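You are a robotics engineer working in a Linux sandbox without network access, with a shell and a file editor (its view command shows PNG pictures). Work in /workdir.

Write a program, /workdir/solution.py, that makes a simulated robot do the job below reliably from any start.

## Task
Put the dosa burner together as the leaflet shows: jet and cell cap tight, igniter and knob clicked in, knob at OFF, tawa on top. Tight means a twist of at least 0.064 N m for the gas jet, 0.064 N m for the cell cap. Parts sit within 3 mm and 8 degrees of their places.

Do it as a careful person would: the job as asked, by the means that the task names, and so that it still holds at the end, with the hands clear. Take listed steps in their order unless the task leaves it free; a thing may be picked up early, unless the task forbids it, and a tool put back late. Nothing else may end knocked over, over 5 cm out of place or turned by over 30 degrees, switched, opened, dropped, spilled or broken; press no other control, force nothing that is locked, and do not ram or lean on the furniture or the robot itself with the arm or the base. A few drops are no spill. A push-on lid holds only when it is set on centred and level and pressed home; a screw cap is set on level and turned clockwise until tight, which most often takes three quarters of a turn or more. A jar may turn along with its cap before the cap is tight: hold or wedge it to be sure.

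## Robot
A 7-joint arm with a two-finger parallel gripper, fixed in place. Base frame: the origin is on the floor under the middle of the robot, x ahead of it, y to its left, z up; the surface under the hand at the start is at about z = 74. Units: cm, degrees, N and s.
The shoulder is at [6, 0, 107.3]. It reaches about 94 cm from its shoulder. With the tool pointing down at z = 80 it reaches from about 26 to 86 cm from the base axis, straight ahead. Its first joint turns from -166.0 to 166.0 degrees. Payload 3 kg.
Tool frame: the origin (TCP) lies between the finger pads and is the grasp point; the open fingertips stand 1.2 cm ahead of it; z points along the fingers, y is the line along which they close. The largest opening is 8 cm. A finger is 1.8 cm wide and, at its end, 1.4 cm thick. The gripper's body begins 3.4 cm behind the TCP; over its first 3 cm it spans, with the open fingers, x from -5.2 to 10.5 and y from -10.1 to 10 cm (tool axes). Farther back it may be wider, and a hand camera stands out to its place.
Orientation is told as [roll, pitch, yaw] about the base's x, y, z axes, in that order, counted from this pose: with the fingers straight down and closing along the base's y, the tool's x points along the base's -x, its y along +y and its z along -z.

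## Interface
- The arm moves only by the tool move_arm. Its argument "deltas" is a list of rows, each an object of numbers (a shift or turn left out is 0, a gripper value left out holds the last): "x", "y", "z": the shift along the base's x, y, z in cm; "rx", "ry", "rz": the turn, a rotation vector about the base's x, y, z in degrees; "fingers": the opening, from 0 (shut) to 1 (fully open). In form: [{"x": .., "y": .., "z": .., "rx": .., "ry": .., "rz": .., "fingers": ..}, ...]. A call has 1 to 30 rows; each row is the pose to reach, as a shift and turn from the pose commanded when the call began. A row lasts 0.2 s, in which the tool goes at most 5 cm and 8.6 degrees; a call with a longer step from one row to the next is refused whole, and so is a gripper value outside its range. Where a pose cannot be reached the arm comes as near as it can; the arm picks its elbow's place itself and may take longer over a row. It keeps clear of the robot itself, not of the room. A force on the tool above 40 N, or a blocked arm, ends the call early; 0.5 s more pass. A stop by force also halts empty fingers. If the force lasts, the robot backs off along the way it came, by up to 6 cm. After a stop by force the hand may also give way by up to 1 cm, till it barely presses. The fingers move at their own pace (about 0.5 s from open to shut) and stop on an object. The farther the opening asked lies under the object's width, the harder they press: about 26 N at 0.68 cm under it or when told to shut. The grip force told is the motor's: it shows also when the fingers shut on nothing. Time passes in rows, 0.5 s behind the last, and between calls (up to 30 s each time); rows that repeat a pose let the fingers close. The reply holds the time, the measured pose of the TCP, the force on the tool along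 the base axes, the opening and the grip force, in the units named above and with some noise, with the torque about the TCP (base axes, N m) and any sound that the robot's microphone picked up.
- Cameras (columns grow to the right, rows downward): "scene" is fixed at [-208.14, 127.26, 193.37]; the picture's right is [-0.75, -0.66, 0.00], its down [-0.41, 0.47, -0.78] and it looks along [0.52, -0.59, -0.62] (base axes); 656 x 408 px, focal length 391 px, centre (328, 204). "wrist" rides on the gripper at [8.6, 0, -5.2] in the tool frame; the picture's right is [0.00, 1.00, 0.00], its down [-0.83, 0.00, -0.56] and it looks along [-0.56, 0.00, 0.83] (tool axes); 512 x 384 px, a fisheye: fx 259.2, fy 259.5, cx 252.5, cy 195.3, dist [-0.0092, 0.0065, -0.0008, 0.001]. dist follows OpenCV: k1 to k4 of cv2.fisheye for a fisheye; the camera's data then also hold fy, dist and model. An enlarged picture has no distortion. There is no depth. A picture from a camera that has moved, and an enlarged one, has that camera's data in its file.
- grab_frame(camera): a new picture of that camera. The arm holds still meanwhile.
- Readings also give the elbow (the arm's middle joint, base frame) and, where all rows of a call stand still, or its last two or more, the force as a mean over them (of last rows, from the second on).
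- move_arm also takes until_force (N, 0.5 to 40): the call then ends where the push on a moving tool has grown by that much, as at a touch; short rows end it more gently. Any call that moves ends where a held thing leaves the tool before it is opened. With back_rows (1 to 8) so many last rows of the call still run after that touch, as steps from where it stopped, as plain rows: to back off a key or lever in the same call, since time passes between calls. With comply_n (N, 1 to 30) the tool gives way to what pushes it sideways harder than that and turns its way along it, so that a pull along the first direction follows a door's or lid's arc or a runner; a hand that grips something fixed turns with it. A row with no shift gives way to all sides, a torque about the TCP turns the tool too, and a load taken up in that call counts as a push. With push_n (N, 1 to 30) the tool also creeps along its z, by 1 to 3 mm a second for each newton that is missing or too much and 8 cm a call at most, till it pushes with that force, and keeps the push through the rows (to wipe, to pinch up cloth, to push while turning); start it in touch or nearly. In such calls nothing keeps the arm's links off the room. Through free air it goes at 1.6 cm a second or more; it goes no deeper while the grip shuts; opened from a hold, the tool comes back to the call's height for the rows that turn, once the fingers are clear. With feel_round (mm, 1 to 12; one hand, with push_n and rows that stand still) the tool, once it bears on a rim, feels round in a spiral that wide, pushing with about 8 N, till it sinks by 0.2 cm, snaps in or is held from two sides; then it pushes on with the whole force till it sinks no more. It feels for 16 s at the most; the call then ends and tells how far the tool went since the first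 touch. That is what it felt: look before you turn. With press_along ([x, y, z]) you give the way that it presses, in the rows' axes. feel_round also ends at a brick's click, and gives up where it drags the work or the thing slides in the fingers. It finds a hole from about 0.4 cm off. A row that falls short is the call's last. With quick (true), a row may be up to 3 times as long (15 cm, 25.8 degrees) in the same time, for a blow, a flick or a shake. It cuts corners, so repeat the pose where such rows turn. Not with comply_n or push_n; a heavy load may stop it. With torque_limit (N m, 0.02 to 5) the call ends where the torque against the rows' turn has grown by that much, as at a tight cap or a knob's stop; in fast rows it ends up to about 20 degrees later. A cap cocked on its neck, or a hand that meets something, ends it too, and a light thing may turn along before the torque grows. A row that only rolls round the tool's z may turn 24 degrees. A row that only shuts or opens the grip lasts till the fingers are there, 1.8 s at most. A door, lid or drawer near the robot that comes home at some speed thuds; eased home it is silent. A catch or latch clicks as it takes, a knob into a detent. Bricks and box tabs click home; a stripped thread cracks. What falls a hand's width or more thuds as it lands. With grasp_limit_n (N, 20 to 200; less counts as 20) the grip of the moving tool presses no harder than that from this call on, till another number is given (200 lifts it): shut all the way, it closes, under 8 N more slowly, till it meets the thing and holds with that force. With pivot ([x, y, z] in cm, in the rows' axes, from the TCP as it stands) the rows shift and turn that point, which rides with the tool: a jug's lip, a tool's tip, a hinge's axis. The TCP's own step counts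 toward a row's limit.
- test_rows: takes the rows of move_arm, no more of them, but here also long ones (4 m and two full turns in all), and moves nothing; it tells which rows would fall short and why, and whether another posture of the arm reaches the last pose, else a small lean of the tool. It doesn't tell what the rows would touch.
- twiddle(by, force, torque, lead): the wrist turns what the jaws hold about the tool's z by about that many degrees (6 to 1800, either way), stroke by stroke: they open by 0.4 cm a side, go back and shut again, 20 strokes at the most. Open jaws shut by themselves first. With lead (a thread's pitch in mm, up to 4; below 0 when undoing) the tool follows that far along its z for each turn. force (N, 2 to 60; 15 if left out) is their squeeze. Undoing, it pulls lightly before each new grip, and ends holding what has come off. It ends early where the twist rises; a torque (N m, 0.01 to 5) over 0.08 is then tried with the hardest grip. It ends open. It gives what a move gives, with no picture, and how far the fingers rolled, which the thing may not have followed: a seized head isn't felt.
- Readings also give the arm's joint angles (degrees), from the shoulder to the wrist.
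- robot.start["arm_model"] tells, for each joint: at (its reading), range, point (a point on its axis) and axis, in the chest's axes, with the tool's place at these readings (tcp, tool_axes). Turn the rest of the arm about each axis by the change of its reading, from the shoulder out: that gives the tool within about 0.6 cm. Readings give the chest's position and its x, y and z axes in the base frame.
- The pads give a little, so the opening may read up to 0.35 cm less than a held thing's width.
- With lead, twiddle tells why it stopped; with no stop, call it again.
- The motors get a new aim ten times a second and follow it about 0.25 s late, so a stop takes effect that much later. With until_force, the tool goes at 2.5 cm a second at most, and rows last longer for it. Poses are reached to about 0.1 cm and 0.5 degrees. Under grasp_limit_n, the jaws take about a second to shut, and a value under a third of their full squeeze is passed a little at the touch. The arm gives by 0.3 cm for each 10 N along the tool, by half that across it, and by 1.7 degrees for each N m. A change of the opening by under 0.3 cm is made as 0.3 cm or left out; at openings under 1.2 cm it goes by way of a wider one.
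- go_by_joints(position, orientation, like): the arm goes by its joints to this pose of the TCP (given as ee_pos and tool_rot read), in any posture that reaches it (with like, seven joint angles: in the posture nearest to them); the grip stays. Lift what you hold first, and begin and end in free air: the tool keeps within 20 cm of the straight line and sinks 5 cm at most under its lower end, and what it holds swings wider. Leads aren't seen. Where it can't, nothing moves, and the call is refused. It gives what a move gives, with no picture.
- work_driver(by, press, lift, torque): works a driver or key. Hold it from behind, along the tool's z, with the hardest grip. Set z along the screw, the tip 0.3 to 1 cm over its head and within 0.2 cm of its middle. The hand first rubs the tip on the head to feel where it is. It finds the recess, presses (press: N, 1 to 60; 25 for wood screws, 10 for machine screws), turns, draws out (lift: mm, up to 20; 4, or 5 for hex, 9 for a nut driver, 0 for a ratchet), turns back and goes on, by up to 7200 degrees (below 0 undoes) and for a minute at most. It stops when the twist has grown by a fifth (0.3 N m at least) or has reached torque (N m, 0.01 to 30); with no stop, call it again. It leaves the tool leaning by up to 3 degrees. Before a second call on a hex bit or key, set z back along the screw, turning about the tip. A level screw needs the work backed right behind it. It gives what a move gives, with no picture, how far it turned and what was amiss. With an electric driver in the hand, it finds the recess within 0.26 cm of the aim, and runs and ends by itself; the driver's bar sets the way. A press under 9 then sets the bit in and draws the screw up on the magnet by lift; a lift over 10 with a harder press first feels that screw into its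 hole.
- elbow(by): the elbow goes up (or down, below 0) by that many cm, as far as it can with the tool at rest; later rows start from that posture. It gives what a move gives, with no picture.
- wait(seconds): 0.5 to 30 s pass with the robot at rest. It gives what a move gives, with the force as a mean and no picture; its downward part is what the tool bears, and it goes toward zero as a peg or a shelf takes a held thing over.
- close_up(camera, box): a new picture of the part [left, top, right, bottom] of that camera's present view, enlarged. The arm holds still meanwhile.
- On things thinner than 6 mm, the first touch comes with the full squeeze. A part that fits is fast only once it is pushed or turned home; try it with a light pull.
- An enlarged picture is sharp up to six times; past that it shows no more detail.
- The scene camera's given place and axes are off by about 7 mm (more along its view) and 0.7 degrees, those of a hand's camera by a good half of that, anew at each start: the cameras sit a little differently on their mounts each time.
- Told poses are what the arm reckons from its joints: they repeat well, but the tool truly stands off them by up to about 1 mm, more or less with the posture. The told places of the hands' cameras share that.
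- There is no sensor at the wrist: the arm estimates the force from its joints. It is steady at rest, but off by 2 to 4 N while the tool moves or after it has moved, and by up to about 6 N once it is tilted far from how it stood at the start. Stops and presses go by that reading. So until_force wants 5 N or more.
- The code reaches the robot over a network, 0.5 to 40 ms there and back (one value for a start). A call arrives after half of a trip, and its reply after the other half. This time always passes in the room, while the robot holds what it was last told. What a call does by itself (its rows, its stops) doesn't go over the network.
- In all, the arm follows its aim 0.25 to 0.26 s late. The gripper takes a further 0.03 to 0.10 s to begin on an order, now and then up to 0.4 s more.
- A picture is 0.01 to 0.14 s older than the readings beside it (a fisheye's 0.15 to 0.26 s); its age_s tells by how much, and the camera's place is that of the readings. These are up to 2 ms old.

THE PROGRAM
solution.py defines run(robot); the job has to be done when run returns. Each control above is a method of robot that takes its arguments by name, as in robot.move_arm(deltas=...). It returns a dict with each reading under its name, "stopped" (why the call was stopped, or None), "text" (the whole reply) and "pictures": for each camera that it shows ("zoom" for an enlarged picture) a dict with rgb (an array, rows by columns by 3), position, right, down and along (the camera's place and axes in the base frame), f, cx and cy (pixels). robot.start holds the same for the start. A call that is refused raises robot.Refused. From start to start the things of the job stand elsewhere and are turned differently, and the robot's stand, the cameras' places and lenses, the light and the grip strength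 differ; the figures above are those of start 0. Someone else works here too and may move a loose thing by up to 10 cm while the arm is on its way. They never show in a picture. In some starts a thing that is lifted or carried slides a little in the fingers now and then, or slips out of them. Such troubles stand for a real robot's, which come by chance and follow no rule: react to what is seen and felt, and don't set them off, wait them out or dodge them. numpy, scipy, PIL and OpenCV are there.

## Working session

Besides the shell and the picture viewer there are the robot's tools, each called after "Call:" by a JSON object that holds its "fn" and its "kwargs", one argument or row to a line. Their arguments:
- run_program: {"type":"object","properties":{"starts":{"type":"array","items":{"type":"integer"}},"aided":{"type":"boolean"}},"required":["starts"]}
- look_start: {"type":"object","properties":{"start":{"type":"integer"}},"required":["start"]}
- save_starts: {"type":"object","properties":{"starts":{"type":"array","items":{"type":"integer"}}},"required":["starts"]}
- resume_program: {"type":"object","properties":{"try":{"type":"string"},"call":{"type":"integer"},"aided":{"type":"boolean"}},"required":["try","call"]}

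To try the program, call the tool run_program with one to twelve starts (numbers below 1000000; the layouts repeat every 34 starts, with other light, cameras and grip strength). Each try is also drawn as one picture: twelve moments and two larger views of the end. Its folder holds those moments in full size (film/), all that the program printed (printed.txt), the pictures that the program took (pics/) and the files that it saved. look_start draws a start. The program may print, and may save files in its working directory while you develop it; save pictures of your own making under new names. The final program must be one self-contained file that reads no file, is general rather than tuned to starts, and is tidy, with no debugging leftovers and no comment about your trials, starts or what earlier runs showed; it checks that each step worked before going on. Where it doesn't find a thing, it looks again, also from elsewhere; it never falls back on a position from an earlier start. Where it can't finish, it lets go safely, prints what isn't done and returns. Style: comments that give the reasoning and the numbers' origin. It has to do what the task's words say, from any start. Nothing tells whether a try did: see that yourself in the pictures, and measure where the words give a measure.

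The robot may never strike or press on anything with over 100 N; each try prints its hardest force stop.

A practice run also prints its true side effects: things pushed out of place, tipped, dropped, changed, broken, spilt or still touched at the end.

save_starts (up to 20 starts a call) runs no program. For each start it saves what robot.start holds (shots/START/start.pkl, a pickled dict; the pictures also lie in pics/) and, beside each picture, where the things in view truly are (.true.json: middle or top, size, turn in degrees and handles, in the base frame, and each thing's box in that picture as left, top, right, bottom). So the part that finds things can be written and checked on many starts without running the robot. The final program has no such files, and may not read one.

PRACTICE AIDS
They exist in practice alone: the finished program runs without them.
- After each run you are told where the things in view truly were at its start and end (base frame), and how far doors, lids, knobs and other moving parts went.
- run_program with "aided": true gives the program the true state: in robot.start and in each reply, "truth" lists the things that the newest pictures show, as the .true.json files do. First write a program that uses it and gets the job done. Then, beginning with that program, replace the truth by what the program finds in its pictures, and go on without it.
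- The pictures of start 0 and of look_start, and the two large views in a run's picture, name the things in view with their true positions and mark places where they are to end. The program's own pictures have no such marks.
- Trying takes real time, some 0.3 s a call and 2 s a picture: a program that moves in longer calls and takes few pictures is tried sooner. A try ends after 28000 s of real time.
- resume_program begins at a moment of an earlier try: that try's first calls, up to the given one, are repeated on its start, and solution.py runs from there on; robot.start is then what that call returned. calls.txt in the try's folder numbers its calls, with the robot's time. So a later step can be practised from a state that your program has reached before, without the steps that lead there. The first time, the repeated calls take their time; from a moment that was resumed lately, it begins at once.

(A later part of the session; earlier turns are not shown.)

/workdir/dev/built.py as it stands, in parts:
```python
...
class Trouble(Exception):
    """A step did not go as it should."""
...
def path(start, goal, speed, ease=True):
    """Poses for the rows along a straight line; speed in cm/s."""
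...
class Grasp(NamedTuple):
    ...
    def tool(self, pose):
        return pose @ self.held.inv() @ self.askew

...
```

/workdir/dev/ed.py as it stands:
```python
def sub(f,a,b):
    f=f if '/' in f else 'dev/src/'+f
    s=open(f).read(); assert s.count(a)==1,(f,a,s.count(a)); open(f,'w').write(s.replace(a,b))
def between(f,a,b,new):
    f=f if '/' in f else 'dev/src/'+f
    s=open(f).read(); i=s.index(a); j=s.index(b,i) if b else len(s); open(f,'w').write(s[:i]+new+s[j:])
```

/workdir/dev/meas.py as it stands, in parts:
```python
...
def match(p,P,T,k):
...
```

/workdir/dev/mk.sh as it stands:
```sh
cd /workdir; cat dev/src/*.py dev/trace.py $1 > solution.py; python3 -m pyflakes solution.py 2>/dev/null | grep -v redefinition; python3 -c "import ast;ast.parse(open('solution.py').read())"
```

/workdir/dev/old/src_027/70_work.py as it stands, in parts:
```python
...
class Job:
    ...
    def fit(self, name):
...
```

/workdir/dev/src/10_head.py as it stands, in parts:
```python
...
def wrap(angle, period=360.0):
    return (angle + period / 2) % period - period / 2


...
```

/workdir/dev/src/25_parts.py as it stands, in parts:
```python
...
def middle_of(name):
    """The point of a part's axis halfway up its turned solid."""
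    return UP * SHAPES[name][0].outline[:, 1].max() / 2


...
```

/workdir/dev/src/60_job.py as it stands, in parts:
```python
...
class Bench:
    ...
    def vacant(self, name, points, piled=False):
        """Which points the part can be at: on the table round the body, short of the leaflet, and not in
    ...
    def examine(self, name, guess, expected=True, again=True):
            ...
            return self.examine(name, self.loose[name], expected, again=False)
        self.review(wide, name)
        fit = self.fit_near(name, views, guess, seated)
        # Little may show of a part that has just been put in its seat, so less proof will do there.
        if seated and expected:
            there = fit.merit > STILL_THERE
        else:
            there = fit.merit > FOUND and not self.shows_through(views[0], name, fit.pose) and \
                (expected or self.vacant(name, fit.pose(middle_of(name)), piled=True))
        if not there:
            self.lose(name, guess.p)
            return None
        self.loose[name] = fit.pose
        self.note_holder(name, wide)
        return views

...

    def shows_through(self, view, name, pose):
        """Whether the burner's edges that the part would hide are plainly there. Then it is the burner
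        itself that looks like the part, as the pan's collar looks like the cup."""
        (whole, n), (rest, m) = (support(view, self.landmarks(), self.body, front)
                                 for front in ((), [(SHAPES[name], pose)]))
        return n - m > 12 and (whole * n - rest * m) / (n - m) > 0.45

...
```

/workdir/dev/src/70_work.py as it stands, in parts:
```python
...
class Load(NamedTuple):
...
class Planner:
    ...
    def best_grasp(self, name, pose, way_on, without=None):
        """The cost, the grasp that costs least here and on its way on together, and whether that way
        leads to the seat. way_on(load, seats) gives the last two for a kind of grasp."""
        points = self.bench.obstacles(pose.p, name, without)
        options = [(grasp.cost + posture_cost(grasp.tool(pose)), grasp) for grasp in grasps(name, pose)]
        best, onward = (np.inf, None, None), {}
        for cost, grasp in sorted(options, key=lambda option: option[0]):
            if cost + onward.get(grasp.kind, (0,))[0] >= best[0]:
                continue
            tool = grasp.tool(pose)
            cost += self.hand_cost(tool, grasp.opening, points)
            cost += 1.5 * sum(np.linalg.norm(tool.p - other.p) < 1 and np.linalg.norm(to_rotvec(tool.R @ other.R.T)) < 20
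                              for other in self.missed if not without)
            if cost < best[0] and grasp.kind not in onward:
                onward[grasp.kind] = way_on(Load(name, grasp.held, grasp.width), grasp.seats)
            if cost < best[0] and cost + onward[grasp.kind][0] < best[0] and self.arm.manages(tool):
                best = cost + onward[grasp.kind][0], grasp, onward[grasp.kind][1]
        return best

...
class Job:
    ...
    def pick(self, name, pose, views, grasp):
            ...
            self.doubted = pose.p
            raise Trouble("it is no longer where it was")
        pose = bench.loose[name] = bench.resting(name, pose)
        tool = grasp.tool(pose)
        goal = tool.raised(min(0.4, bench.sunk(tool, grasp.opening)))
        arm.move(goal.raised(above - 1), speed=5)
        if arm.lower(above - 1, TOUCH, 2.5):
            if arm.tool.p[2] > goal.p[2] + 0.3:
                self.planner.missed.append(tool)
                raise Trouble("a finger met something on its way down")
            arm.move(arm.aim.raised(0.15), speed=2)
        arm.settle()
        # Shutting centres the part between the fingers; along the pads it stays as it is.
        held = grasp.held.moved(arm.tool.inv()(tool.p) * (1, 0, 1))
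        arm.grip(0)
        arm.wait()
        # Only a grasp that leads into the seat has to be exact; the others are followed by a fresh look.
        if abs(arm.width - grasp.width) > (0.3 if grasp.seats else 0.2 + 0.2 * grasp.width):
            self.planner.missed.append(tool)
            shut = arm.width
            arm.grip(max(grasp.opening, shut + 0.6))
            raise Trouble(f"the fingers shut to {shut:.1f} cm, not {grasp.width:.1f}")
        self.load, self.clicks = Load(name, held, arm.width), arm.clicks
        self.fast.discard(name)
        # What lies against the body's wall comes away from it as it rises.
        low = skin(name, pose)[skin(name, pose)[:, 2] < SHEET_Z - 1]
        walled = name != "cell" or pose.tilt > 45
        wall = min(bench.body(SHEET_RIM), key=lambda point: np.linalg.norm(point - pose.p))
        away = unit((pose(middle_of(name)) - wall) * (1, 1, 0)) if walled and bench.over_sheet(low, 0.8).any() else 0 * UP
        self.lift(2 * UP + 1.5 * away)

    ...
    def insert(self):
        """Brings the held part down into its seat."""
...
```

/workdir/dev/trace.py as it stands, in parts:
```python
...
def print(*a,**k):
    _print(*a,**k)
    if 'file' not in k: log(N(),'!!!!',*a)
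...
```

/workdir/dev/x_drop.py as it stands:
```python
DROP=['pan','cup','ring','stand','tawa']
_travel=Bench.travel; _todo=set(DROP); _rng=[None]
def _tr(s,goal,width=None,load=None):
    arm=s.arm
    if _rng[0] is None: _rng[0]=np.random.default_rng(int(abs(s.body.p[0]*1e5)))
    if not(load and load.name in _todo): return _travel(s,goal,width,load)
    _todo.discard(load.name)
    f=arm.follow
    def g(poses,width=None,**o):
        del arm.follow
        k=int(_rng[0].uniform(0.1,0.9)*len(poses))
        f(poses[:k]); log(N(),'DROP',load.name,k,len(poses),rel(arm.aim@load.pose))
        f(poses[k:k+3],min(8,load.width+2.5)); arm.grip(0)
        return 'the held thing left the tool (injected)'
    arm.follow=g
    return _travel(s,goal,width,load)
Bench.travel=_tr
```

```bash
cd /workdir && cat > dev/t41.py <<'E'
import re,glob,numpy as np,collections
T=collections.defaultdict(list);F=collections.defaultdict(list)
for f in sorted(glob.glob('runs/0[34]*/trace.txt')):
    for l in open(f):
        m=re.match(r'(\d+) exam (\w+) \[(.*?)\] tilt ([\d.]+) yaw \S+ m ([\d.]+) w ([\d.]+) (?:T \[(.*?)\] (\d+))?',l)
        if not m: continue
        n,p,tilt,me,w,t=m[2],np.array(m[3].split(),float),float(m[4]),float(m[5]),float(m[6]),m[7]
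        if 'SEATED' in l: continue
        ok=t and np.linalg.norm((np.array(t.split(),float)-p)[:2])<(2.6 if n in('igniter','cell') else 1.5)
        (T if ok else F)[n].append((me,w,round(tilt),round(p[2],1),f[5:8]+'_'+f.split('start')[1].split('/')[0]+':'+m[1]))
for n in T:
    print(n,len(T[n]),'true lowest by w',sorted(T[n],key=lambda x:x[1])[:5])
    print('   lowest by m',sorted(T[n])[:3])
    print('   false',len(F[n]),sorted(F[n],key=lambda x:-x[1])[:7])
    print('   false flat',sorted([x for x in F[n] if abs((x[2]+45)%90-45)<6],key=lambda x:-x[1])[:5])
E
python3 dev/t41.py
```

```text
jet 95 true lowest by w [(0.32, 3.5, 1, np.float64(-6.3), '032_43:55'), (0.34, 3.7, 2, np.float64(-6.3), '036_88:55'), (0.36, 3.8, 2, np.float64(-6.4), '036_72:55'), (0.36, 3.9, 1, np.float64(-6.4), '033_51:84'), (0.37, 4.0, 1, np.float64(-6.3), '038_82:48')]
   lowest by m [(0.32, 3.5, 1, np.float64(-6.3), '032_43:55'), (0.34, 3.7, 2, np.float64(-6.3), '036_88:55'), (0.36, 3.8, 2, np.float64(-6.4), '036_72:55')]
   false 24 [(0.38, 3.5, 114, np.float64(-4.0), '036_82:223'), (0.37, 3.3, 76, np.float64(-4.2), '036_82:726'), (0.46, 3.1, 99, np.float64(-4.8), '036_82:279'), (0.32, 3.0, 112, np.float64(-3.8), '036_82:191'), (0.37, 2.8, 64, np.float64(-5.0), '036_82:301'), (0.31, 2.8, 78, np.float64(-4.0), '036_82:334'), (0.35, 2.8, 56, np.float64(-4.9), '036_82:621')]
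   false flat [(0.3, 2.6, 87, np.float64(-3.8), '036_82:660'), (0.27, 2.3, 92, np.float64(-4.0), '036_82:614'), (0.08, 0.5, 93, np.float64(-5.4), '036_91:68'), (0.04, 0.2, 2, np.float64(-5.2), '039_92:114')]
pan 48 true lowest by w [(0.4, 7.3, 0, np.float64(-6.2), '030_2:114'), (0.41, 7.3, 0, np.float64(-6.3), '036_75:93'), (0.42, 7.3, 0, np.float64(-6.2), '039_103:97'), (0.42, 7.6, 0, np.float64(-6.2), '032_43:93'), (0.43, 7.6, 0, np.float64(-6.2), '039_99:123')]
   lowest by m [(0.4, 7.3, 0, np.float64(-6.2), '030_2:114'), (0.41, 7.3, 0, np.float64(-6.3), '036_75:93'), (0.42, 7.3, 0, np.float64(-6.2), '039_103:97')]
   false 1 [(0.17, 2.2, 31, np.float64(-2.3), '033_49:161')]
   false flat []
igniter 230 true lowest by w [(0.39, 4.0, 90, np.float64(0.6), '036_75:157'), (0.42, 4.2, 102, np.float64(-4.6), '033_60:167'), (0.48, 4.5, 92, np.float64(0.8), '033_60:192'), (0.45, 4.6, 90, np.float64(0.6), '036_72:152'), (0.45, 4.6, 90, np.float64(0.5), '041_97:903')]
   lowest by m [(0.39, 4.0, 90, np.float64(0.6), '036_75:157'), (0.42, 4.2, 102, np.float64(-4.6), '033_60:167'), (0.44, 5.0, 96, np.float64(-5.4), '036_77:51')]
   false 224 [(0.42, 3.8, 36, np.float64(-6.7), '030_9:163'), (0.43, 3.8, 35, np.float64(-6.7), '030_9:244'), (0.43, 3.8, 35, np.float64(-6.7), '030_9:253'), (0.43, 3.8, 35, np.float64(-6.7), '030_9:271'), (0.43, 3.8, 48, np.float64(-6.7), '033_9:203'), (0.4, 3.8, 47, np.float64(-6.7), '039_97:405'), (0.43, 3.8, 43, np.float64(-5.6), '041_97:180')]
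   false flat [(0.36, 3.1, 95, np.float64(-4.0), '036_77:269'), (0.35, 3.0, 94, np.float64(-4.0), '036_77:278'), (0.36, 3.0, 94, np.float64(-4.1), '036_77:287'), (0.36, 3.0, 94, np.float64(-4.1), '036_77:314'), (0.35, 3.0, 94, np.float64(-4.0), '036_77:341')]
cup 43 true lowest by w [(0.42, 6.6, 0, np.float64(-6.4), '036_72:215'), (0.45, 7.1, 0, np.float64(-6.3), '041_97:991'), (0.47, 7.2, 1, np.float64(-6.4), '033_53:265'), (0.48, 7.5, 0, np.float64(-6.4), '041_97:998'), (0.48, 7.6, 0, np.float64(-6.3), '041_97:969')]
   lowest by m [(0.42, 6.6, 0, np.float64(-6.4), '036_72:215'), (0.45, 7.1, 0, np.float64(-6.3), '041_97:991'), (0.47, 7.2, 1, np.float64(-6.4), '033_53:265')]
   false 0 []
   false flat []
ring 47 true lowest by w [(0.36, 4.6, 0, np.float64(-6.3), '036_75:281'), (0.37, 4.6, 1, np.float64(-6.2), '036_82:452'), (0.37, 4.6, 1, np.float64(-6.2), '036_82:569'), (0.36, 4.6, 0, np.float64(-6.4), '036_88:278'), (0.37, 4.7, 1, np.float64(-6.3), '033_53:300')]
   lowest by m [(0.36, 4.6, 0, np.float64(-6.4), '036_88:278'), (0.36, 4.6, 0, np.float64(-6.3), '036_75:281'), (0.36, 4.7, 0, np.float64(-6.2), '039_118:279')]
   false 2 [(0.15, 1.5, 87, np.float64(-2.3), '040_100:308'), (0.09, 1.0, 112, np.float64(-1.7), '033_36:301')]
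   false flat [(0.15, 1.5, 87, np.float64(-2.3), '040_100:308')]
top 39 true lowest by w [(0.38, 3.9, 0, np.float64(-6.2), '039_98:361'), (0.41, 4.2, 0, np.float64(-6.2), '036_88:322'), (0.42, 4.3, 1, np.float64(-6.2), '036_72:285'), (0.41, 4.3, 0, np.float64(-6.3), '036_86:311'), (0.43, 4.4, 1, np.float64(-6.2), '033_53:335')]
   lowest by m [(0.38, 3.9, 0, np.float64(-6.2), '039_98:361'), (0.41, 4.2, 0, np.float64(-6.2), '036_88:322'), (0.41, 4.3, 0, np.float64(-6.3), '036_86:311')]
   false 6 [(0.28, 2.3, 86, np.float64(-4.4), '040_97:51'), (0.14, 0.9, 42, np.float64(-5.4), '040_97:58'), (0.08, 0.8, 116, np.float64(-3.8), '036_86:301'), (0.11, 0.6, 177, np.float64(-4.7), '036_81:51'), (0.11, 0.5, 44, np.float64(-5.4), '036_81:58'), (0.01, 0.1, 45, np.float64(-5.3), '039_95:314')]
   false flat [(0.28, 2.3, 86, np.float64(-4.4), '040_97:51'), (0.11, 0.6, 177, np.float64(-4.7), '036_81:51')]
cell 35 true lowest by w [(0.54, 5.9, 0, np.float64(-6.3), '033_3:387'), (0.54, 6.0, 0, np.float64(-6.2), '036_88:360'), (0.57, 6.2, 0, np.float64(-6.2), '036_81:352'), (0.57, 6.3, 0, np.float64(-6.2), '039_179:408'), (0.59, 6.4, 0, np.float64(-6.2), '033_53:370')]
   lowest by m [(0.54, 5.9, 0, np.float64(-6.3), '033_3:387'), (0.54, 6.0, 0, np.float64(-6.2), '036_88:360'), (0.57, 6.2, 0, np.float64(-6.2), '036_81:352')]
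   false 0 []
   false flat []
cap 67 true lowest by w [(0.34, 3.6, 1, np.float64(-6.3), '036_91:375'), (0.34, 3.7, 1, np.float64(-0.1), '030_22:371'), (0.35, 3.8, 0, np.float64(-0.1), '037_82:308'), (0.36, 3.8, 1, np.float64(0.8), '037_82:349'), (0.36, 3.9, 0, np.float64(-6.3), '036_88:397')]
   lowest by m [(0.34, 3.6, 1, np.float64(-6.3), '036_91:375'), (0.34, 3.7, 1, np.float64(-0.1), '030_22:371'), (0.35, 3.8, 0, np.float64(-0.1), '037_82:308')]
   false 2 [(0.1, 0.9, 133, np.float64(-2.8), '037_22:256'), (0.09, 0.8, 135, np.float64(-2.9), '030_22:333')]
   false flat []
knob 36 true lowest by w [(0.48, 7.5, 1, np.float64(-6.2), '036_91:411'), (0.49, 7.5, 1, np.float64(-6.2), '039_179:484'), (0.49, 7.8, 1, np.float64(-6.2), '030_22:407'), (0.5, 7.8, 1, np.float64(-6.1), '033_49:482'), (0.5, 7.8, 1, np.float64(-6.2), '036_81:454')]
   lowest by m [(0.48, 7.5, 1, np.float64(-6.2), '036_91:411'), (0.49, 7.5, 1, np.float64(-6.2), '039_179:484'), (0.49, 7.8, 1, np.float64(-6.2), '030_22:407')]
   false 0 []
   false flat []
stand 49 true lowest by w [(0.4, 7.6, 0, np.float64(-6.2), '039_179:542'), (0.43, 8.1, 0, np.float64(-6.2), '040_100:520'), (0.43, 8.2, 0, np.float64(-6.2), '039_100:494'), (0.45, 8.5, 0, np.float64(-6.2), '030_22:462'), (0.45, 8.7, 0, np.float64(-6.2), '030_2:570')]
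   lowest by m [(0.4, 7.6, 0, np.float64(-6.2), '039_179:542'), (0.43, 8.1, 0, np.float64(-6.2), '040_100:520'), (0.43, 8.2, 0, np.float64(-6.2), '039_100:494')]
   false 0 []
   false flat []
tawa 57 true lowest by w [(0.31, 2.6, 24, np.float64(-1.9), '033_57:541'), (0.31, 2.7, 1, np.float64(-6.2), '036_72:487'), (0.35, 2.9, 0, np.float64(-6.3), '039_100:651'), (0.35, 3.0, 1, np.float64(-6.2), '033_33:542'), (0.36, 3.0, 0, np.float64(-6.3), '039_100:579')]
   lowest by m [(0.31, 2.6, 24, np.float64(-1.9), '033_57:541'), (0.31, 2.7, 1, np.float64(-6.2), '036_72:487'), (0.35, 2.9, 0, np.float64(-6.3), '039_100:651')]
   false 1 [(0.12, 0.8, 31, np.float64(-1.0), '033_57:534')]
   false flat []
```

```bash
cd /workdir && python3 - <<'E'
import sys; sys.path.insert(0,'dev')
from ed import *
sub('60_job.py','''                (expected or self.vacant(name, fit.pose(middle_of(name)), piled=True))
''','''                (expected or self.credible(name, fit))
''')
sub('60_job.py','''    def shows_through(self''','''    def credible(self, name, fit):
        """A search offers chance many places and poses. It gives weights of up to 3, and nearly 4 for a
        leaning igniter, which any highlight resembles. The tawa has few edges, but nothing is like it."""
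        leans = abs(wrap(fit.pose.tilt, 90)) > 3
        least = 0 if name == "tawa" else 3.9 if name == "igniter" and leans else 3.0
        return fit.weight > least and self.vacant(name, fit.pose(middle_of(name)), piled=True)

    def shows_through(self''')
sub('70_work.py','''        tool = grasp.tool(pose)
        # A second look''','''        tool = grasp.tool(pose)
        self.planner.missed.append(tool)        # till it has worked
        # A second look''')
sub('70_work.py','''                self.planner.missed.append(tool)
                raise Trouble("a finger met''','''                raise Trouble("a finger met''')
sub('70_work.py','''            self.planner.missed.append(tool)
            shut = arm.width''','''            shut = arm.width''')
sub('70_work.py','''        self.load, self.clicks = Load(name, held, arm.width), arm.clicks
''','''        self.planner.missed.pop()
        self.load, self.clicks = Load(name, held, arm.width), arm.clicks
''')
E
bash dev/mk.sh dev/x_drop.py
```

```text
(no output)
```

Call:
{"fn": "run_program", "kwargs": {
  "starts": [104,105,106,107,108,109,110,112,113,114,115,117],
  "aided": true
}}

```text
start 104: the program ran to its end; ended at 3495 s after 1251 calls; force stops 0; side effects: none; picture: runs/042_start104/film.png
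truly, at the start (base frame, cm): steel burner body middle [42.2, 45.9, 78.7], turned -46.0 degrees; drip pan middle [10.6, 69.6, 75.7], turned -55.0 degrees; burner cup middle [29.4, 63.2, 76.3], turned -55.0 degrees; flame ring middle [22.3, 59.6, 75.8], turned 135.0 degrees; burner top middle [16.0, 53.5, 75.7], turned -55.0 degrees; round pan stand middle [26.8, 79.9, 78.0], turned -55.0 degrees; igniter cell middle [66.3, 18.7, 77.5], turned -45.0 degrees; black iron tawa middle [64.7, 30.5, 77.4], turned -135.0 degrees; gas jet middle [24.6, 66.0, 75.7], turned -55.0 degrees; spark igniter middle [35.6, 70.5, 75.6], turned 81.0 degrees; gas knob middle [60.5, 13.9, 76.2], turned -45.0 degrees; cell cap middle [49.4, 26.5, 75.9], turned -45.0 degrees
truly, at the end (base frame, cm): steel burner body middle [42.2, 45.9, 78.7], turned -46.0 degrees; drip pan middle [43.2, 46.9, 81.9], turned -46.0 degrees; burner cup middle [43.2, 46.9, 83.1], turned -64.0 degrees; flame ring middle [43.1, 46.9, 84.6], turned 103.0 degrees; burner top middle [43.1, 46.8, 85.5], turned -102.0 degrees; round pan stand middle [39.0, 53.1, 86.2], turned -50.0 degrees; black iron tawa middle [64.7, 30.5, 77.4], turned -135.0 degrees; spark igniter middle [46.3, 49.8, 83.0], turned 3.0 degrees; gas knob middle [39.3, 33.2, 82.7], turned -49.0 degrees; cell cap middle [29.3, 43.6, 82.1], turned -82.0 degrees; parts board middle [64.2, 30.1, 75.1], turned -45.0 degrees
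pan: the arm stopped on its way: the held thing left the tool (injected)
cup: the arm stopped on its way: the held thing left the tool (injected)
ring: the arm stopped on its way: stopped in row 4: the held thing left the tool; the commanded pose is now the measured one
ring: the arm stopped on its way: the held thing left the tool (injected)
stand: the arm stopped on its way: the held thing left the tool (injected)
stand: it is nowhere to be seen
stand: it is nowhere to be seen
stand: it is nowhere to be seen
not done: stand, tawa

start 105: the program ran to its end; ended at 1261 s after 815 calls; force stops 0; side effects: none; picture: runs/042_start105/film.png
truly, at the start (base frame, cm): steel burner body middle [44.3, 41.5, 78.7], turned -47.0 degrees; drip pan middle [13.4, 62.1, 75.7], turned -45.0 degrees; burner cup middle [33.0, 59.2, 76.3], turned -45.0 degrees; flame ring middle [24.4, 55.1, 75.8], turned -122.0 degrees; burner top middle [18.4, 49.0, 75.7], turned -68.0 degrees; round pan stand middle [27.5, 75.2, 78.0], turned -45.0 degrees; igniter cell middle [67.6, 12.9, 77.5], turned -47.0 degrees; black iron tawa middle [66.2, 24.7, 77.4], turned -137.0 degrees; gas jet middle [27.9, 61.1, 75.7], turned -45.0 degrees; spark igniter middle [37.4, 65.0, 75.6], turned 98.0 degrees; gas knob middle [61.7, 8.3, 76.2], turned -47.0 degrees; cell cap middle [50.9, 21.2, 75.9], turned -47.0 degrees
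truly, at the end (base frame, cm): steel burner body middle [44.3, 41.5, 78.7], turned -46.0 degrees; black iron tawa middle [45.8, 36.0, 89.6], turned -85.0 degrees; gas knob middle [41.3, 28.7, 82.7], turned -47.0 degrees; cell cap middle [31.4, 39.2, 82.1], turned -83.0 degrees
pan: the arm stopped on its way: the held thing left the tool (injected)
igniter: the arm stopped on its way: the held thing left the tool (injected)
cup: the arm stopped on its way: the held thing left the tool (injected)
ring: the arm stopped on its way: the held thing left the tool (injected)
top: the arm stopped on its way: stopped in row 5: the held thing left the tool; the commanded pose is now the measured one
tawa: the arm stopped on its way: the held thing left the tool (injected)
the burner is assembled

start 106: the program ran to its end; ended at 1237 s after 751 calls; force stops 1, the hardest at 40 N; side effects: none; picture: runs/042_start106/film.png
truly, at the start (base frame, cm): steel burner body middle [37.4, 42.6, 78.7], turned -48.0 degrees; drip pan middle [5.9, 62.8, 75.7], turned -44.0 degrees; burner cup middle [25.6, 60.3, 76.3], turned -44.0 degrees; flame ring middle [19.7, 54.1, 75.8], turned -44.0 degrees; burner top middle [12.1, 50.9, 75.7], turned -107.0 degrees; round pan stand middle [19.7, 76.1, 78.0], turned -44.0 degrees; igniter cell middle [63.7, 12.2, 77.5], turned -49.0 degrees; black iron tawa middle [62.9, 24.0, 77.4], turned -139.0 degrees; gas jet middle [20.4, 62.1, 75.7], turned -44.0 degrees; spark igniter middle [29.2, 68.5, 75.6], turned -109.0 degrees; gas knob middle [57.5, 7.9, 76.2], turned -49.0 degrees; cell cap middle [47.3, 21.2, 75.9], turned -49.0 degrees; parts board middle [17.0, 66.0, 75.1], turned -44.0 degrees
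truly, at the end (base frame, cm): steel burner body middle [37.3, 42.5, 78.7], turned -47.0 degrees; drip pan middle [38.4, 43.4, 81.9], turned -46.0 degrees; round pan stand middle [38.4, 43.3, 84.2], turned -48.0 degrees; black iron tawa middle [38.8, 36.9, 89.6], turned -87.0 degrees; gas knob middle [34.2, 29.8, 82.7], turned -48.0 degrees; cell cap middle [24.4, 40.4, 82.1], turned -74.0 degrees
pan: the arm stopped on its way: the held thing left the tool (injected)
cup: the arm stopped on its way: the held thing left the tool (injected)
ring: the arm stopped on its way: the held thing left the tool (injected)
stand: the arm stopped on its way: the held thing left the tool (injected)
tawa: the arm stopped on its way: the held thing left the tool (injected)
the burner is assembled

start 107: the program ran to its end; ended at 1691 s after 947 calls; force stops 0; side effects: none; picture: runs/042_start107/film.png
truly, at the start (base frame, cm): steel burner body middle [54.4, 36.8, 78.7], turned -42.0 degrees; drip pan middle [23.0, 59.3, 75.7], turned -37.0 degrees; burner cup middle [45.3, 55.6, 76.3], turned -45.0 degrees; flame ring middle [39.2, 49.5, 75.8], turned -45.0 degrees; burner top middle [32.3, 39.9, 75.7], turned -19.0 degrees; round pan stand middle [39.7, 71.6, 78.0], turned -45.0 degrees; black iron tawa middle [78.6, 22.4, 77.4], turned -136.0 degrees; gas jet middle [36.2, 56.6, 75.7], turned 92.0 degrees; spark igniter middle [49.6, 64.2, 75.6], turned 52.0 degrees; gas knob middle [74.2, 5.9, 76.2], turned -46.0 degrees; cell cap middle [63.2, 18.7, 75.9], turned -46.0 degrees; parts board middle [36.8, 61.5, 75.1], turned -45.0 degrees
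truly, at the end (base frame, cm): steel burner body middle [54.4, 36.6, 78.7], turned -42.0 degrees; drip pan middle [55.3, 37.6, 81.9], turned -42.0 degrees; round pan stand middle [55.4, 37.6, 84.2], turned -132.0 degrees; black iron tawa middle [58.7, 30.2, 89.6], turned -87.0 degrees; gas knob middle [52.4, 23.7, 82.7], turned -42.0 degrees; cell cap middle [41.7, 33.3, 82.1], turned -125.0 degrees
pan: the arm stopped on its way: the held thing left the tool (injected)
cup: the arm stopped on its way: the held thing left the tool (injected)
ring: the arm stopped on its way: the held thing left the tool (injected)
stand: the arm stopped on its way: the held thing left the tool (injected)
tawa: the arm stopped on its way: the held thing left the tool (injected)
top: the burner's body is not to be seen
top: the burner's body is not to be seen
top: the burner's body is not to be seen
top: the arm stopped on its way: the pose is out of reach
top: the arm stopped on its way: the pose is out of reach
top: the arm stopped on its way: the pose is out of reach
top: the arm stopped on its way: the pose is out of reach
top: the arm stopped on its way: the pose is out of reach
top: the arm stopped on its way: the pose is out of reach
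top: the arm stopped on its way: the pose is out of reach
top: the arm stopped on its way: the pose is out of reach
top: the arm stopped on its way: the pose is out of reach
top: the arm stopped on its way: the pose is out of reach
top: the arm stopped on its way: the pose is out of reach
top: the arm stopped on its way: the pose is out of reach
top: the arm stopped on its way: the pose is out of reach
not done: top, knob, stand, tawa

start 108: the program ran to its end; ended at 1046 s after 683 calls; force stops 0; side effects: none; picture: runs/042_start108/film.png
truly, at the start (base frame, cm): steel burner body middle [50.6, 47.4, 78.7], turned -41.0 degrees; drip pan middle [15.4, 65.5, 75.7], turned -59.0 degrees; burner cup middle [37.4, 64.0, 76.3], turned -41.0 degrees; flame ring middle [31.8, 57.5, 75.8], turned -41.0 degrees; burner top middle [25.6, 49.4, 75.7], turned -50.0 degrees; round pan stand middle [30.8, 79.6, 78.0], turned -41.0 degrees; igniter cell middle [73.5, 15.3, 77.5], turned -43.0 degrees; black iron tawa middle [71.5, 27.0, 77.4], turned -133.0 degrees; gas jet middle [32.1, 65.6, 75.7], turned -41.0 degrees; spark igniter middle [42.8, 75.1, 75.6], turned -116.0 degrees; gas knob middle [67.8, 10.3, 76.2], turned -43.0 degrees; cell cap middle [56.3, 22.6, 75.9], turned -43.0 degrees
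truly, at the end (base frame, cm): steel burner body middle [50.5, 47.4, 78.7], turned -41.0 degrees; drip pan middle [51.5, 48.4, 81.9], turned -41.0 degrees; round pan stand middle [51.4, 48.5, 84.2], turned -131.0 degrees; black iron tawa middle [52.6, 41.9, 89.6], turned -79.0 degrees; gas knob middle [48.9, 34.5, 82.7], turned -41.0 degrees; cell cap middle [38.0, 43.9, 82.1], turned 35.0 degrees
pan: the arm stopped on its way: the held thing left the tool (injected)
cup: the arm stopped on its way: the held thing left the tool (injected)
ring: the arm stopped on its way: the held thing left the tool (injected)
stand: the arm stopped on its way: the held thing left the tool (injected)
tawa: the arm stopped on its way: the held thing left the tool (injected)
the burner is assembled

start 109: the program ran to its end; ended at 1481 s after 910 calls; force stops 0; side effects: none; picture: runs/042_start109/film.png
truly, at the start (base frame, cm): steel burner body middle [48.5, 36.9, 78.7], turned -45.0 degrees; drip pan middle [13.0, 57.6, 75.7], turned 111.0 degrees; burner cup middle [37.5, 55.4, 76.3], turned -43.0 degrees; flame ring middle [31.6, 49.1, 75.8], turned -43.0 degrees; burner top middle [25.4, 39.8, 75.7], turned -128.0 degrees; round pan stand middle [31.5, 71.2, 78.0], turned -43.0 degrees; igniter cell middle [75.0, 9.4, 77.5], turned -39.0 degrees; black iron tawa middle [72.2, 20.9, 77.4], turned -129.0 degrees; gas jet middle [32.3, 57.1, 75.7], turned -43.0 degrees; spark igniter middle [44.2, 65.9, 75.6], turned 169.0 degrees; gas knob middle [69.7, 4.1, 76.2], turned -39.0 degrees; cell cap middle [57.3, 15.5, 75.9], turned -39.0 degrees; parts board middle [71.8, 20.5, 75.1], turned -39.0 degrees
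truly, at the end (base frame, cm): steel burner body middle [48.5, 36.8, 78.7], turned -45.0 degrees; drip pan middle [49.4, 37.7, 81.9], turned -45.0 degrees; burner cup middle [49.4, 37.8, 83.1], turned -95.0 degrees; flame ring middle [49.5, 37.8, 84.6], turned 32.0 degrees; burner top middle [49.4, 37.8, 85.5], turned -97.0 degrees; round pan stand middle [49.5, 37.7, 84.2], turned -135.0 degrees; black iron tawa middle [31.3, 41.7, 82.3], turned -88.0 degrees; gas knob middle [45.9, 24.0, 82.7], turned -45.0 degrees; cell cap middle [35.7, 34.1, 82.1], turned -88.0 degrees; parts board middle [28.7, 61.0, 75.1], turned -43.0 degrees
pan: the arm stopped on its way: the held thing left the tool (injected)
cup: the arm stopped on its way: the held thing left the tool (injected)
ring: the arm stopped on its way: the held thing left the tool (injected)
stand: the arm stopped on its way: the held thing left the tool (injected)
tawa: the arm stopped on its way: the held thing left the tool (injected)
tawa: the arm stopped on its way: stopped in row 11: the held thing left the tool; the commanded pose is now the measured one
tawa: a finger met something on its way down
tawa: a finger met something on its way down
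tawa: a finger met something on its way down
tawa: a finger met something on its way down
tawa: a finger met something on its way down
tawa: a finger met something on its way down
tawa: a finger met something on its way down
tawa: a finger met something on its way down
tawa: a finger met something on its way down
tawa: a finger met something on its way down
tawa: a finger met something on its way down
tawa: a finger met something on its way down
tawa: a finger met something on its way down
tawa: a finger met something on its way down
not done: tawa

start 110: the program ran to its end; ended at 1236 s after 785 calls; force stops 0; side effects: none; picture: runs/042_start110/film.png
truly, at the start (base frame, cm): steel burner body middle [46.5, 36.7, 78.7], turned -46.0 degrees; drip pan middle [11.6, 54.9, 75.7], turned -113.0 degrees; burner cup middle [35.2, 52.0, 76.3], turned -44.0 degrees; flame ring middle [25.5, 44.9, 75.8], turned 66.0 degrees; burner top middle [20.2, 39.0, 75.7], turned -178.0 degrees; round pan stand middle [29.3, 67.9, 78.0], turned -44.0 degrees; igniter cell middle [69.2, 4.6, 77.5], turned -45.0 degrees; black iron tawa middle [67.4, 16.3, 77.4], turned -135.0 degrees; gas jet middle [30.0, 53.9, 75.7], turned -44.0 degrees; spark igniter middle [44.9, 56.9, 75.6], turned -110.0 degrees; gas knob middle [63.5, -0.3, 76.2], turned -45.0 degrees; cell cap middle [52.2, 12.2, 75.9], turned -45.0 degrees; parts board middle [26.6, 57.8, 75.1], turned -44.0 degrees
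truly, at the end (base frame, cm): steel burner body middle [46.6, 36.5, 78.7], turned -46.0 degrees; black iron tawa middle [48.2, 30.9, 89.6], turned -84.0 degrees; gas knob middle [43.8, 23.7, 82.7], turned -46.0 degrees; cell cap middle [33.8, 34.0, 82.1], turned 28.0 degrees
jet: the arm stopped on its way: stopped in row 4: the held thing left the tool; the commanded pose is now the measured one
pan: the arm stopped on its way: the held thing left the tool (injected)
cup: the arm stopped on its way: the held thing left the tool (injected)
ring: the arm stopped on its way: the held thing left the tool (injected)
stand: the arm stopped on its way: the held thing left the tool (injected)
tawa: the arm stopped on its way: the held thing left the tool (injected)
the burner is assembled

start 112: the program ran to its end; ended at 1273 s after 791 calls; force stops 0; side effects: none; picture: runs/042_start112/film.png
truly, at the start (base frame, cm): steel burner body middle [52.6, 42.3, 78.7], turned -45.0 degrees; drip pan middle [18.7, 64.9, 75.7], turned -148.0 degrees; burner cup middle [39.4, 58.8, 76.3], turned -50.0 degrees; flame ring middle [32.8, 53.2, 75.8], turned -50.0 degrees; burner top middle [23.8, 50.6, 75.7], turned -144.0 degrees; round pan stand middle [35.3, 75.2, 78.0], turned -50.0 degrees; igniter cell middle [75.0, 12.7, 77.5], turned -51.0 degrees; black iron tawa middle [74.6, 24.5, 77.4], turned -141.0 degrees; gas jet middle [30.5, 59.0, 75.7], turned 124.0 degrees; spark igniter middle [49.2, 67.9, 75.6], turned 95.0 degrees; gas knob middle [68.7, 8.5, 76.2], turned -51.0 degrees; cell cap middle [59.0, 22.2, 75.9], turned -51.0 degrees
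truly, at the end (base frame, cm): steel burner body middle [52.7, 42.3, 78.7], turned -45.0 degrees; drip pan middle [53.7, 43.4, 81.9], turned -44.0 degrees; round pan stand middle [53.6, 43.4, 84.2], turned 135.0 degrees; black iron tawa middle [54.4, 36.9, 89.6], turned -84.0 degrees; gas knob middle [50.1, 29.5, 82.7], turned -45.0 degrees; cell cap middle [39.9, 39.7, 82.1], turned -96.0 degrees
pan: the arm stopped on its way: the held thing left the tool (injected)
cup: it is no longer where it was
cup: the arm stopped on its way: the held thing left the tool (injected)
ring: the arm stopped on its way: the held thing left the tool (injected)
stand: the arm stopped on its way: the held thing left the tool (injected)
stand: a finger met something on its way down
stand: a finger met something on its way down
tawa: the arm stopped on its way: the held thing left the tool (injected)
the burner is assembled

start 113: the program ran to its end; ended at 1276 s after 770 calls; force stops 0; side effects: none; picture: runs/042_start113/film.png
truly, at the start (base frame, cm): steel burner body middle [47.2, 42.9, 78.7], turned -46.0 degrees; drip pan middle [14.3, 58.1, 75.7], turned -40.0 degrees; burner cup middle [34.6, 57.2, 76.3], turned -44.0 degrees; flame ring middle [28.6, 51.0, 75.8], turned -44.0 degrees; burner top middle [23.3, 45.0, 75.7], turned -44.0 degrees; round pan stand middle [28.7, 73.1, 78.0], turned -44.0 degrees; igniter cell middle [71.1, 14.8, 77.5], turned -45.0 degrees; black iron tawa middle [69.4, 26.5, 77.4], turned -135.0 degrees; gas jet middle [29.4, 59.0, 75.7], turned -44.0 degrees; spark igniter middle [40.8, 64.0, 77.0], turned -44.0 degrees; parts board middle [26.0, 63.0, 75.1], turned -44.0 degrees
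truly, at the end (base frame, cm): steel burner body middle [47.2, 42.9, 78.7], turned -46.0 degrees; drip pan middle [48.2, 43.9, 81.9], turned -46.0 degrees; round pan stand middle [48.2, 43.9, 84.2], turned -46.0 degrees; black iron tawa middle [48.8, 37.2, 89.6], turned -85.0 degrees; gas knob middle [44.4, 30.1, 82.7], turned -46.0 degrees; cell cap middle [34.3, 40.4, 82.1], turned -92.0 degrees
pan: the arm stopped on its way: the held thing left the tool (injected)
cup: it is no longer where it was
cup: the arm stopped on its way: the held thing left the tool (injected)
ring: the arm stopped on its way: the held thing left the tool (injected)
ring: the arm stopped on its way: stopped in row 5: the held thing left the tool; the commanded pose is now the measured one
stand: move_arm was refused: row 1 steps farther than a row can; nothing moved
tawa: the arm stopped on its way: the held thing left the tool (injected)
the burner is assembled

start 114: the program ran to its end; ended at 1292 s after 818 calls; force stops 0; side effects: ds support was dropped, not set down; ds ring was dropped, not set down; ds pan was dropped, not set down; picture: runs/042_start114/film.png
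truly, at the start (base frame, cm): steel burner body middle [54.0, 31.8, 78.7], turned -45.0 degrees; drip pan middle [20.6, 48.2, 75.7], turned -43.0 degrees; burner cup middle [40.3, 45.8, 76.3], turned -43.0 degrees; flame ring middle [34.4, 39.5, 75.8], turned -43.0 degrees; burner top middle [26.2, 34.0, 75.7], turned 161.0 degrees; round pan stand middle [36.3, 63.1, 78.0], turned 50.0 degrees; igniter cell middle [79.3, -0.9, 77.5], turned -40.0 degrees; black iron tawa middle [76.6, 10.6, 77.4], turned -130.0 degrees; gas jet middle [30.4, 44.0, 75.7], turned -143.0 degrees; spark igniter middle [46.5, 55.4, 75.6], turned 60.0 degrees; gas knob middle [73.9, -6.2, 76.2], turned -40.0 degrees; cell cap middle [61.7, 5.5, 75.9], turned -40.0 degrees
truly, at the end (base frame, cm): steel burner body middle [54.0, 31.8, 78.7], turned -45.0 degrees; drip pan middle [54.9, 32.8, 81.9], turned -43.0 degrees; round pan stand middle [55.0, 32.8, 84.2], turned -44.0 degrees; black iron tawa middle [55.8, 26.3, 89.6], turned -83.0 degrees; gas knob middle [51.4, 19.0, 82.7], turned -45.0 degrees; cell cap middle [41.2, 29.1, 82.1], turned 15.0 degrees
jet: it is no longer where it was
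pan: the arm stopped on its way: the held thing left the tool (injected)
cup: the arm stopped on its way: the held thing left the tool (injected)
ring: the arm stopped on its way: the held thing left the tool (injected)
stand: the arm stopped on its way: the held thing left the tool (injected)
tawa: the arm stopped on its way: the held thing left the tool (injected)
the burner is assembled

start 115: the program ran to its end; ended at 1213 s after 769 calls; force stops 0; side effects: none; picture: runs/042_start115/film.png
truly, at the start (base frame, cm): steel burner body middle [55.9, 39.6, 78.7], turned -47.0 degrees; drip pan middle [20.4, 55.4, 75.7], turned -43.0 degrees; burner cup middle [40.2, 53.1, 76.3], turned -43.0 degrees; flame ring middle [34.3, 46.8, 75.8], turned -43.0 degrees; burner top middle [28.9, 37.9, 75.7], turned 74.0 degrees; round pan stand middle [34.7, 67.6, 78.0], turned 142.0 degrees; igniter cell middle [77.4, 5.2, 77.5], turned -51.0 degrees; black iron tawa middle [77.0, 17.1, 77.4], turned -141.0 degrees; gas jet middle [29.3, 50.4, 75.7], turned 139.0 degrees; spark igniter middle [49.2, 58.5, 75.6], turned 79.0 degrees; gas knob middle [71.1, 1.1, 76.2], turned -51.0 degrees; cell cap middle [61.4, 14.8, 75.9], turned -51.0 degrees; parts board middle [76.6, 16.7, 75.1], turned -51.0 degrees
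truly, at the end (base frame, cm): steel burner body middle [55.9, 39.6, 78.7], turned -47.0 degrees; drip pan middle [56.9, 40.6, 81.9], turned -47.0 degrees; round pan stand middle [56.9, 40.7, 84.2], turned 44.0 degrees; black iron tawa middle [57.4, 34.0, 89.6], turned -86.0 degrees; gas knob middle [52.8, 26.9, 82.7], turned -48.0 degrees; cell cap middle [43.0, 37.4, 82.1], turned 21.0 degrees
pan: the arm stopped on its way: the held thing left the tool (injected)
cup: the arm stopped on its way: the held thing left the tool (injected)
ring: the arm stopped on its way: the held thing left the tool (injected)
stand: the arm stopped on its way: the held thing left the tool (injected)
tawa: the arm stopped on its way: the held thing left the tool (injected)
the burner is assembled

start 117: the program ran to its end; ended at 1225 s after 849 calls; force stops 1, the hardest at 40 N; side effects: none; picture: runs/042_start117/film.png
truly, at the start (base frame, cm): steel burner body middle [53.3, 41.8, 78.7], turned -44.0 degrees; drip pan middle [19.5, 64.5, 75.7], turned -50.0 degrees; burner cup middle [38.7, 59.7, 76.3], turned -50.0 degrees; flame ring middle [32.1, 54.2, 75.8], turned -50.0 degrees; burner top middle [26.2, 48.9, 75.7], turned -50.0 degrees; round pan stand middle [34.7, 76.1, 78.0], turned -50.0 degrees; black iron tawa middle [75.4, 24.3, 77.4], turned -132.0 degrees; gas jet middle [33.8, 62.1, 75.7], turned -50.0 degrees; spark igniter middle [47.3, 70.0, 75.6], turned -180.0 degrees; gas knob middle [72.2, 7.5, 76.2], turned -42.0 degrees; cell cap middle [60.4, 19.5, 75.9], turned -42.0 degrees; parts board middle [75.0, 23.8, 75.1], turned -42.0 degrees
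truly, at the end (base frame, cm): steel burner body middle [53.3, 41.8, 78.7], turned -44.0 degrees; drip pan middle [54.2, 42.8, 81.9], turned -43.0 degrees; round pan stand middle [54.2, 42.9, 84.2], turned -133.0 degrees; black iron tawa middle [55.0, 36.2, 89.6], turned -83.0 degrees; gas knob middle [51.0, 28.9, 82.7], turned -45.0 degrees; cell cap middle [40.6, 38.8, 82.1], turned -80.0 degrees
pan: the arm stopped on its way: the held thing left the tool (injected)
cup: the arm stopped on its way: the held thing left the tool (injected)
ring: the arm stopped on its way: the held thing left the tool (injected)
top: the arm stopped on its way: stopped in row 5: the held thing left the tool; the commanded pose is now the measured one
stand: the arm stopped on its way: the held thing left the tool (injected)
tawa: the arm stopped on its way: the held thing left the tool (injected)
the burner is assembled
```

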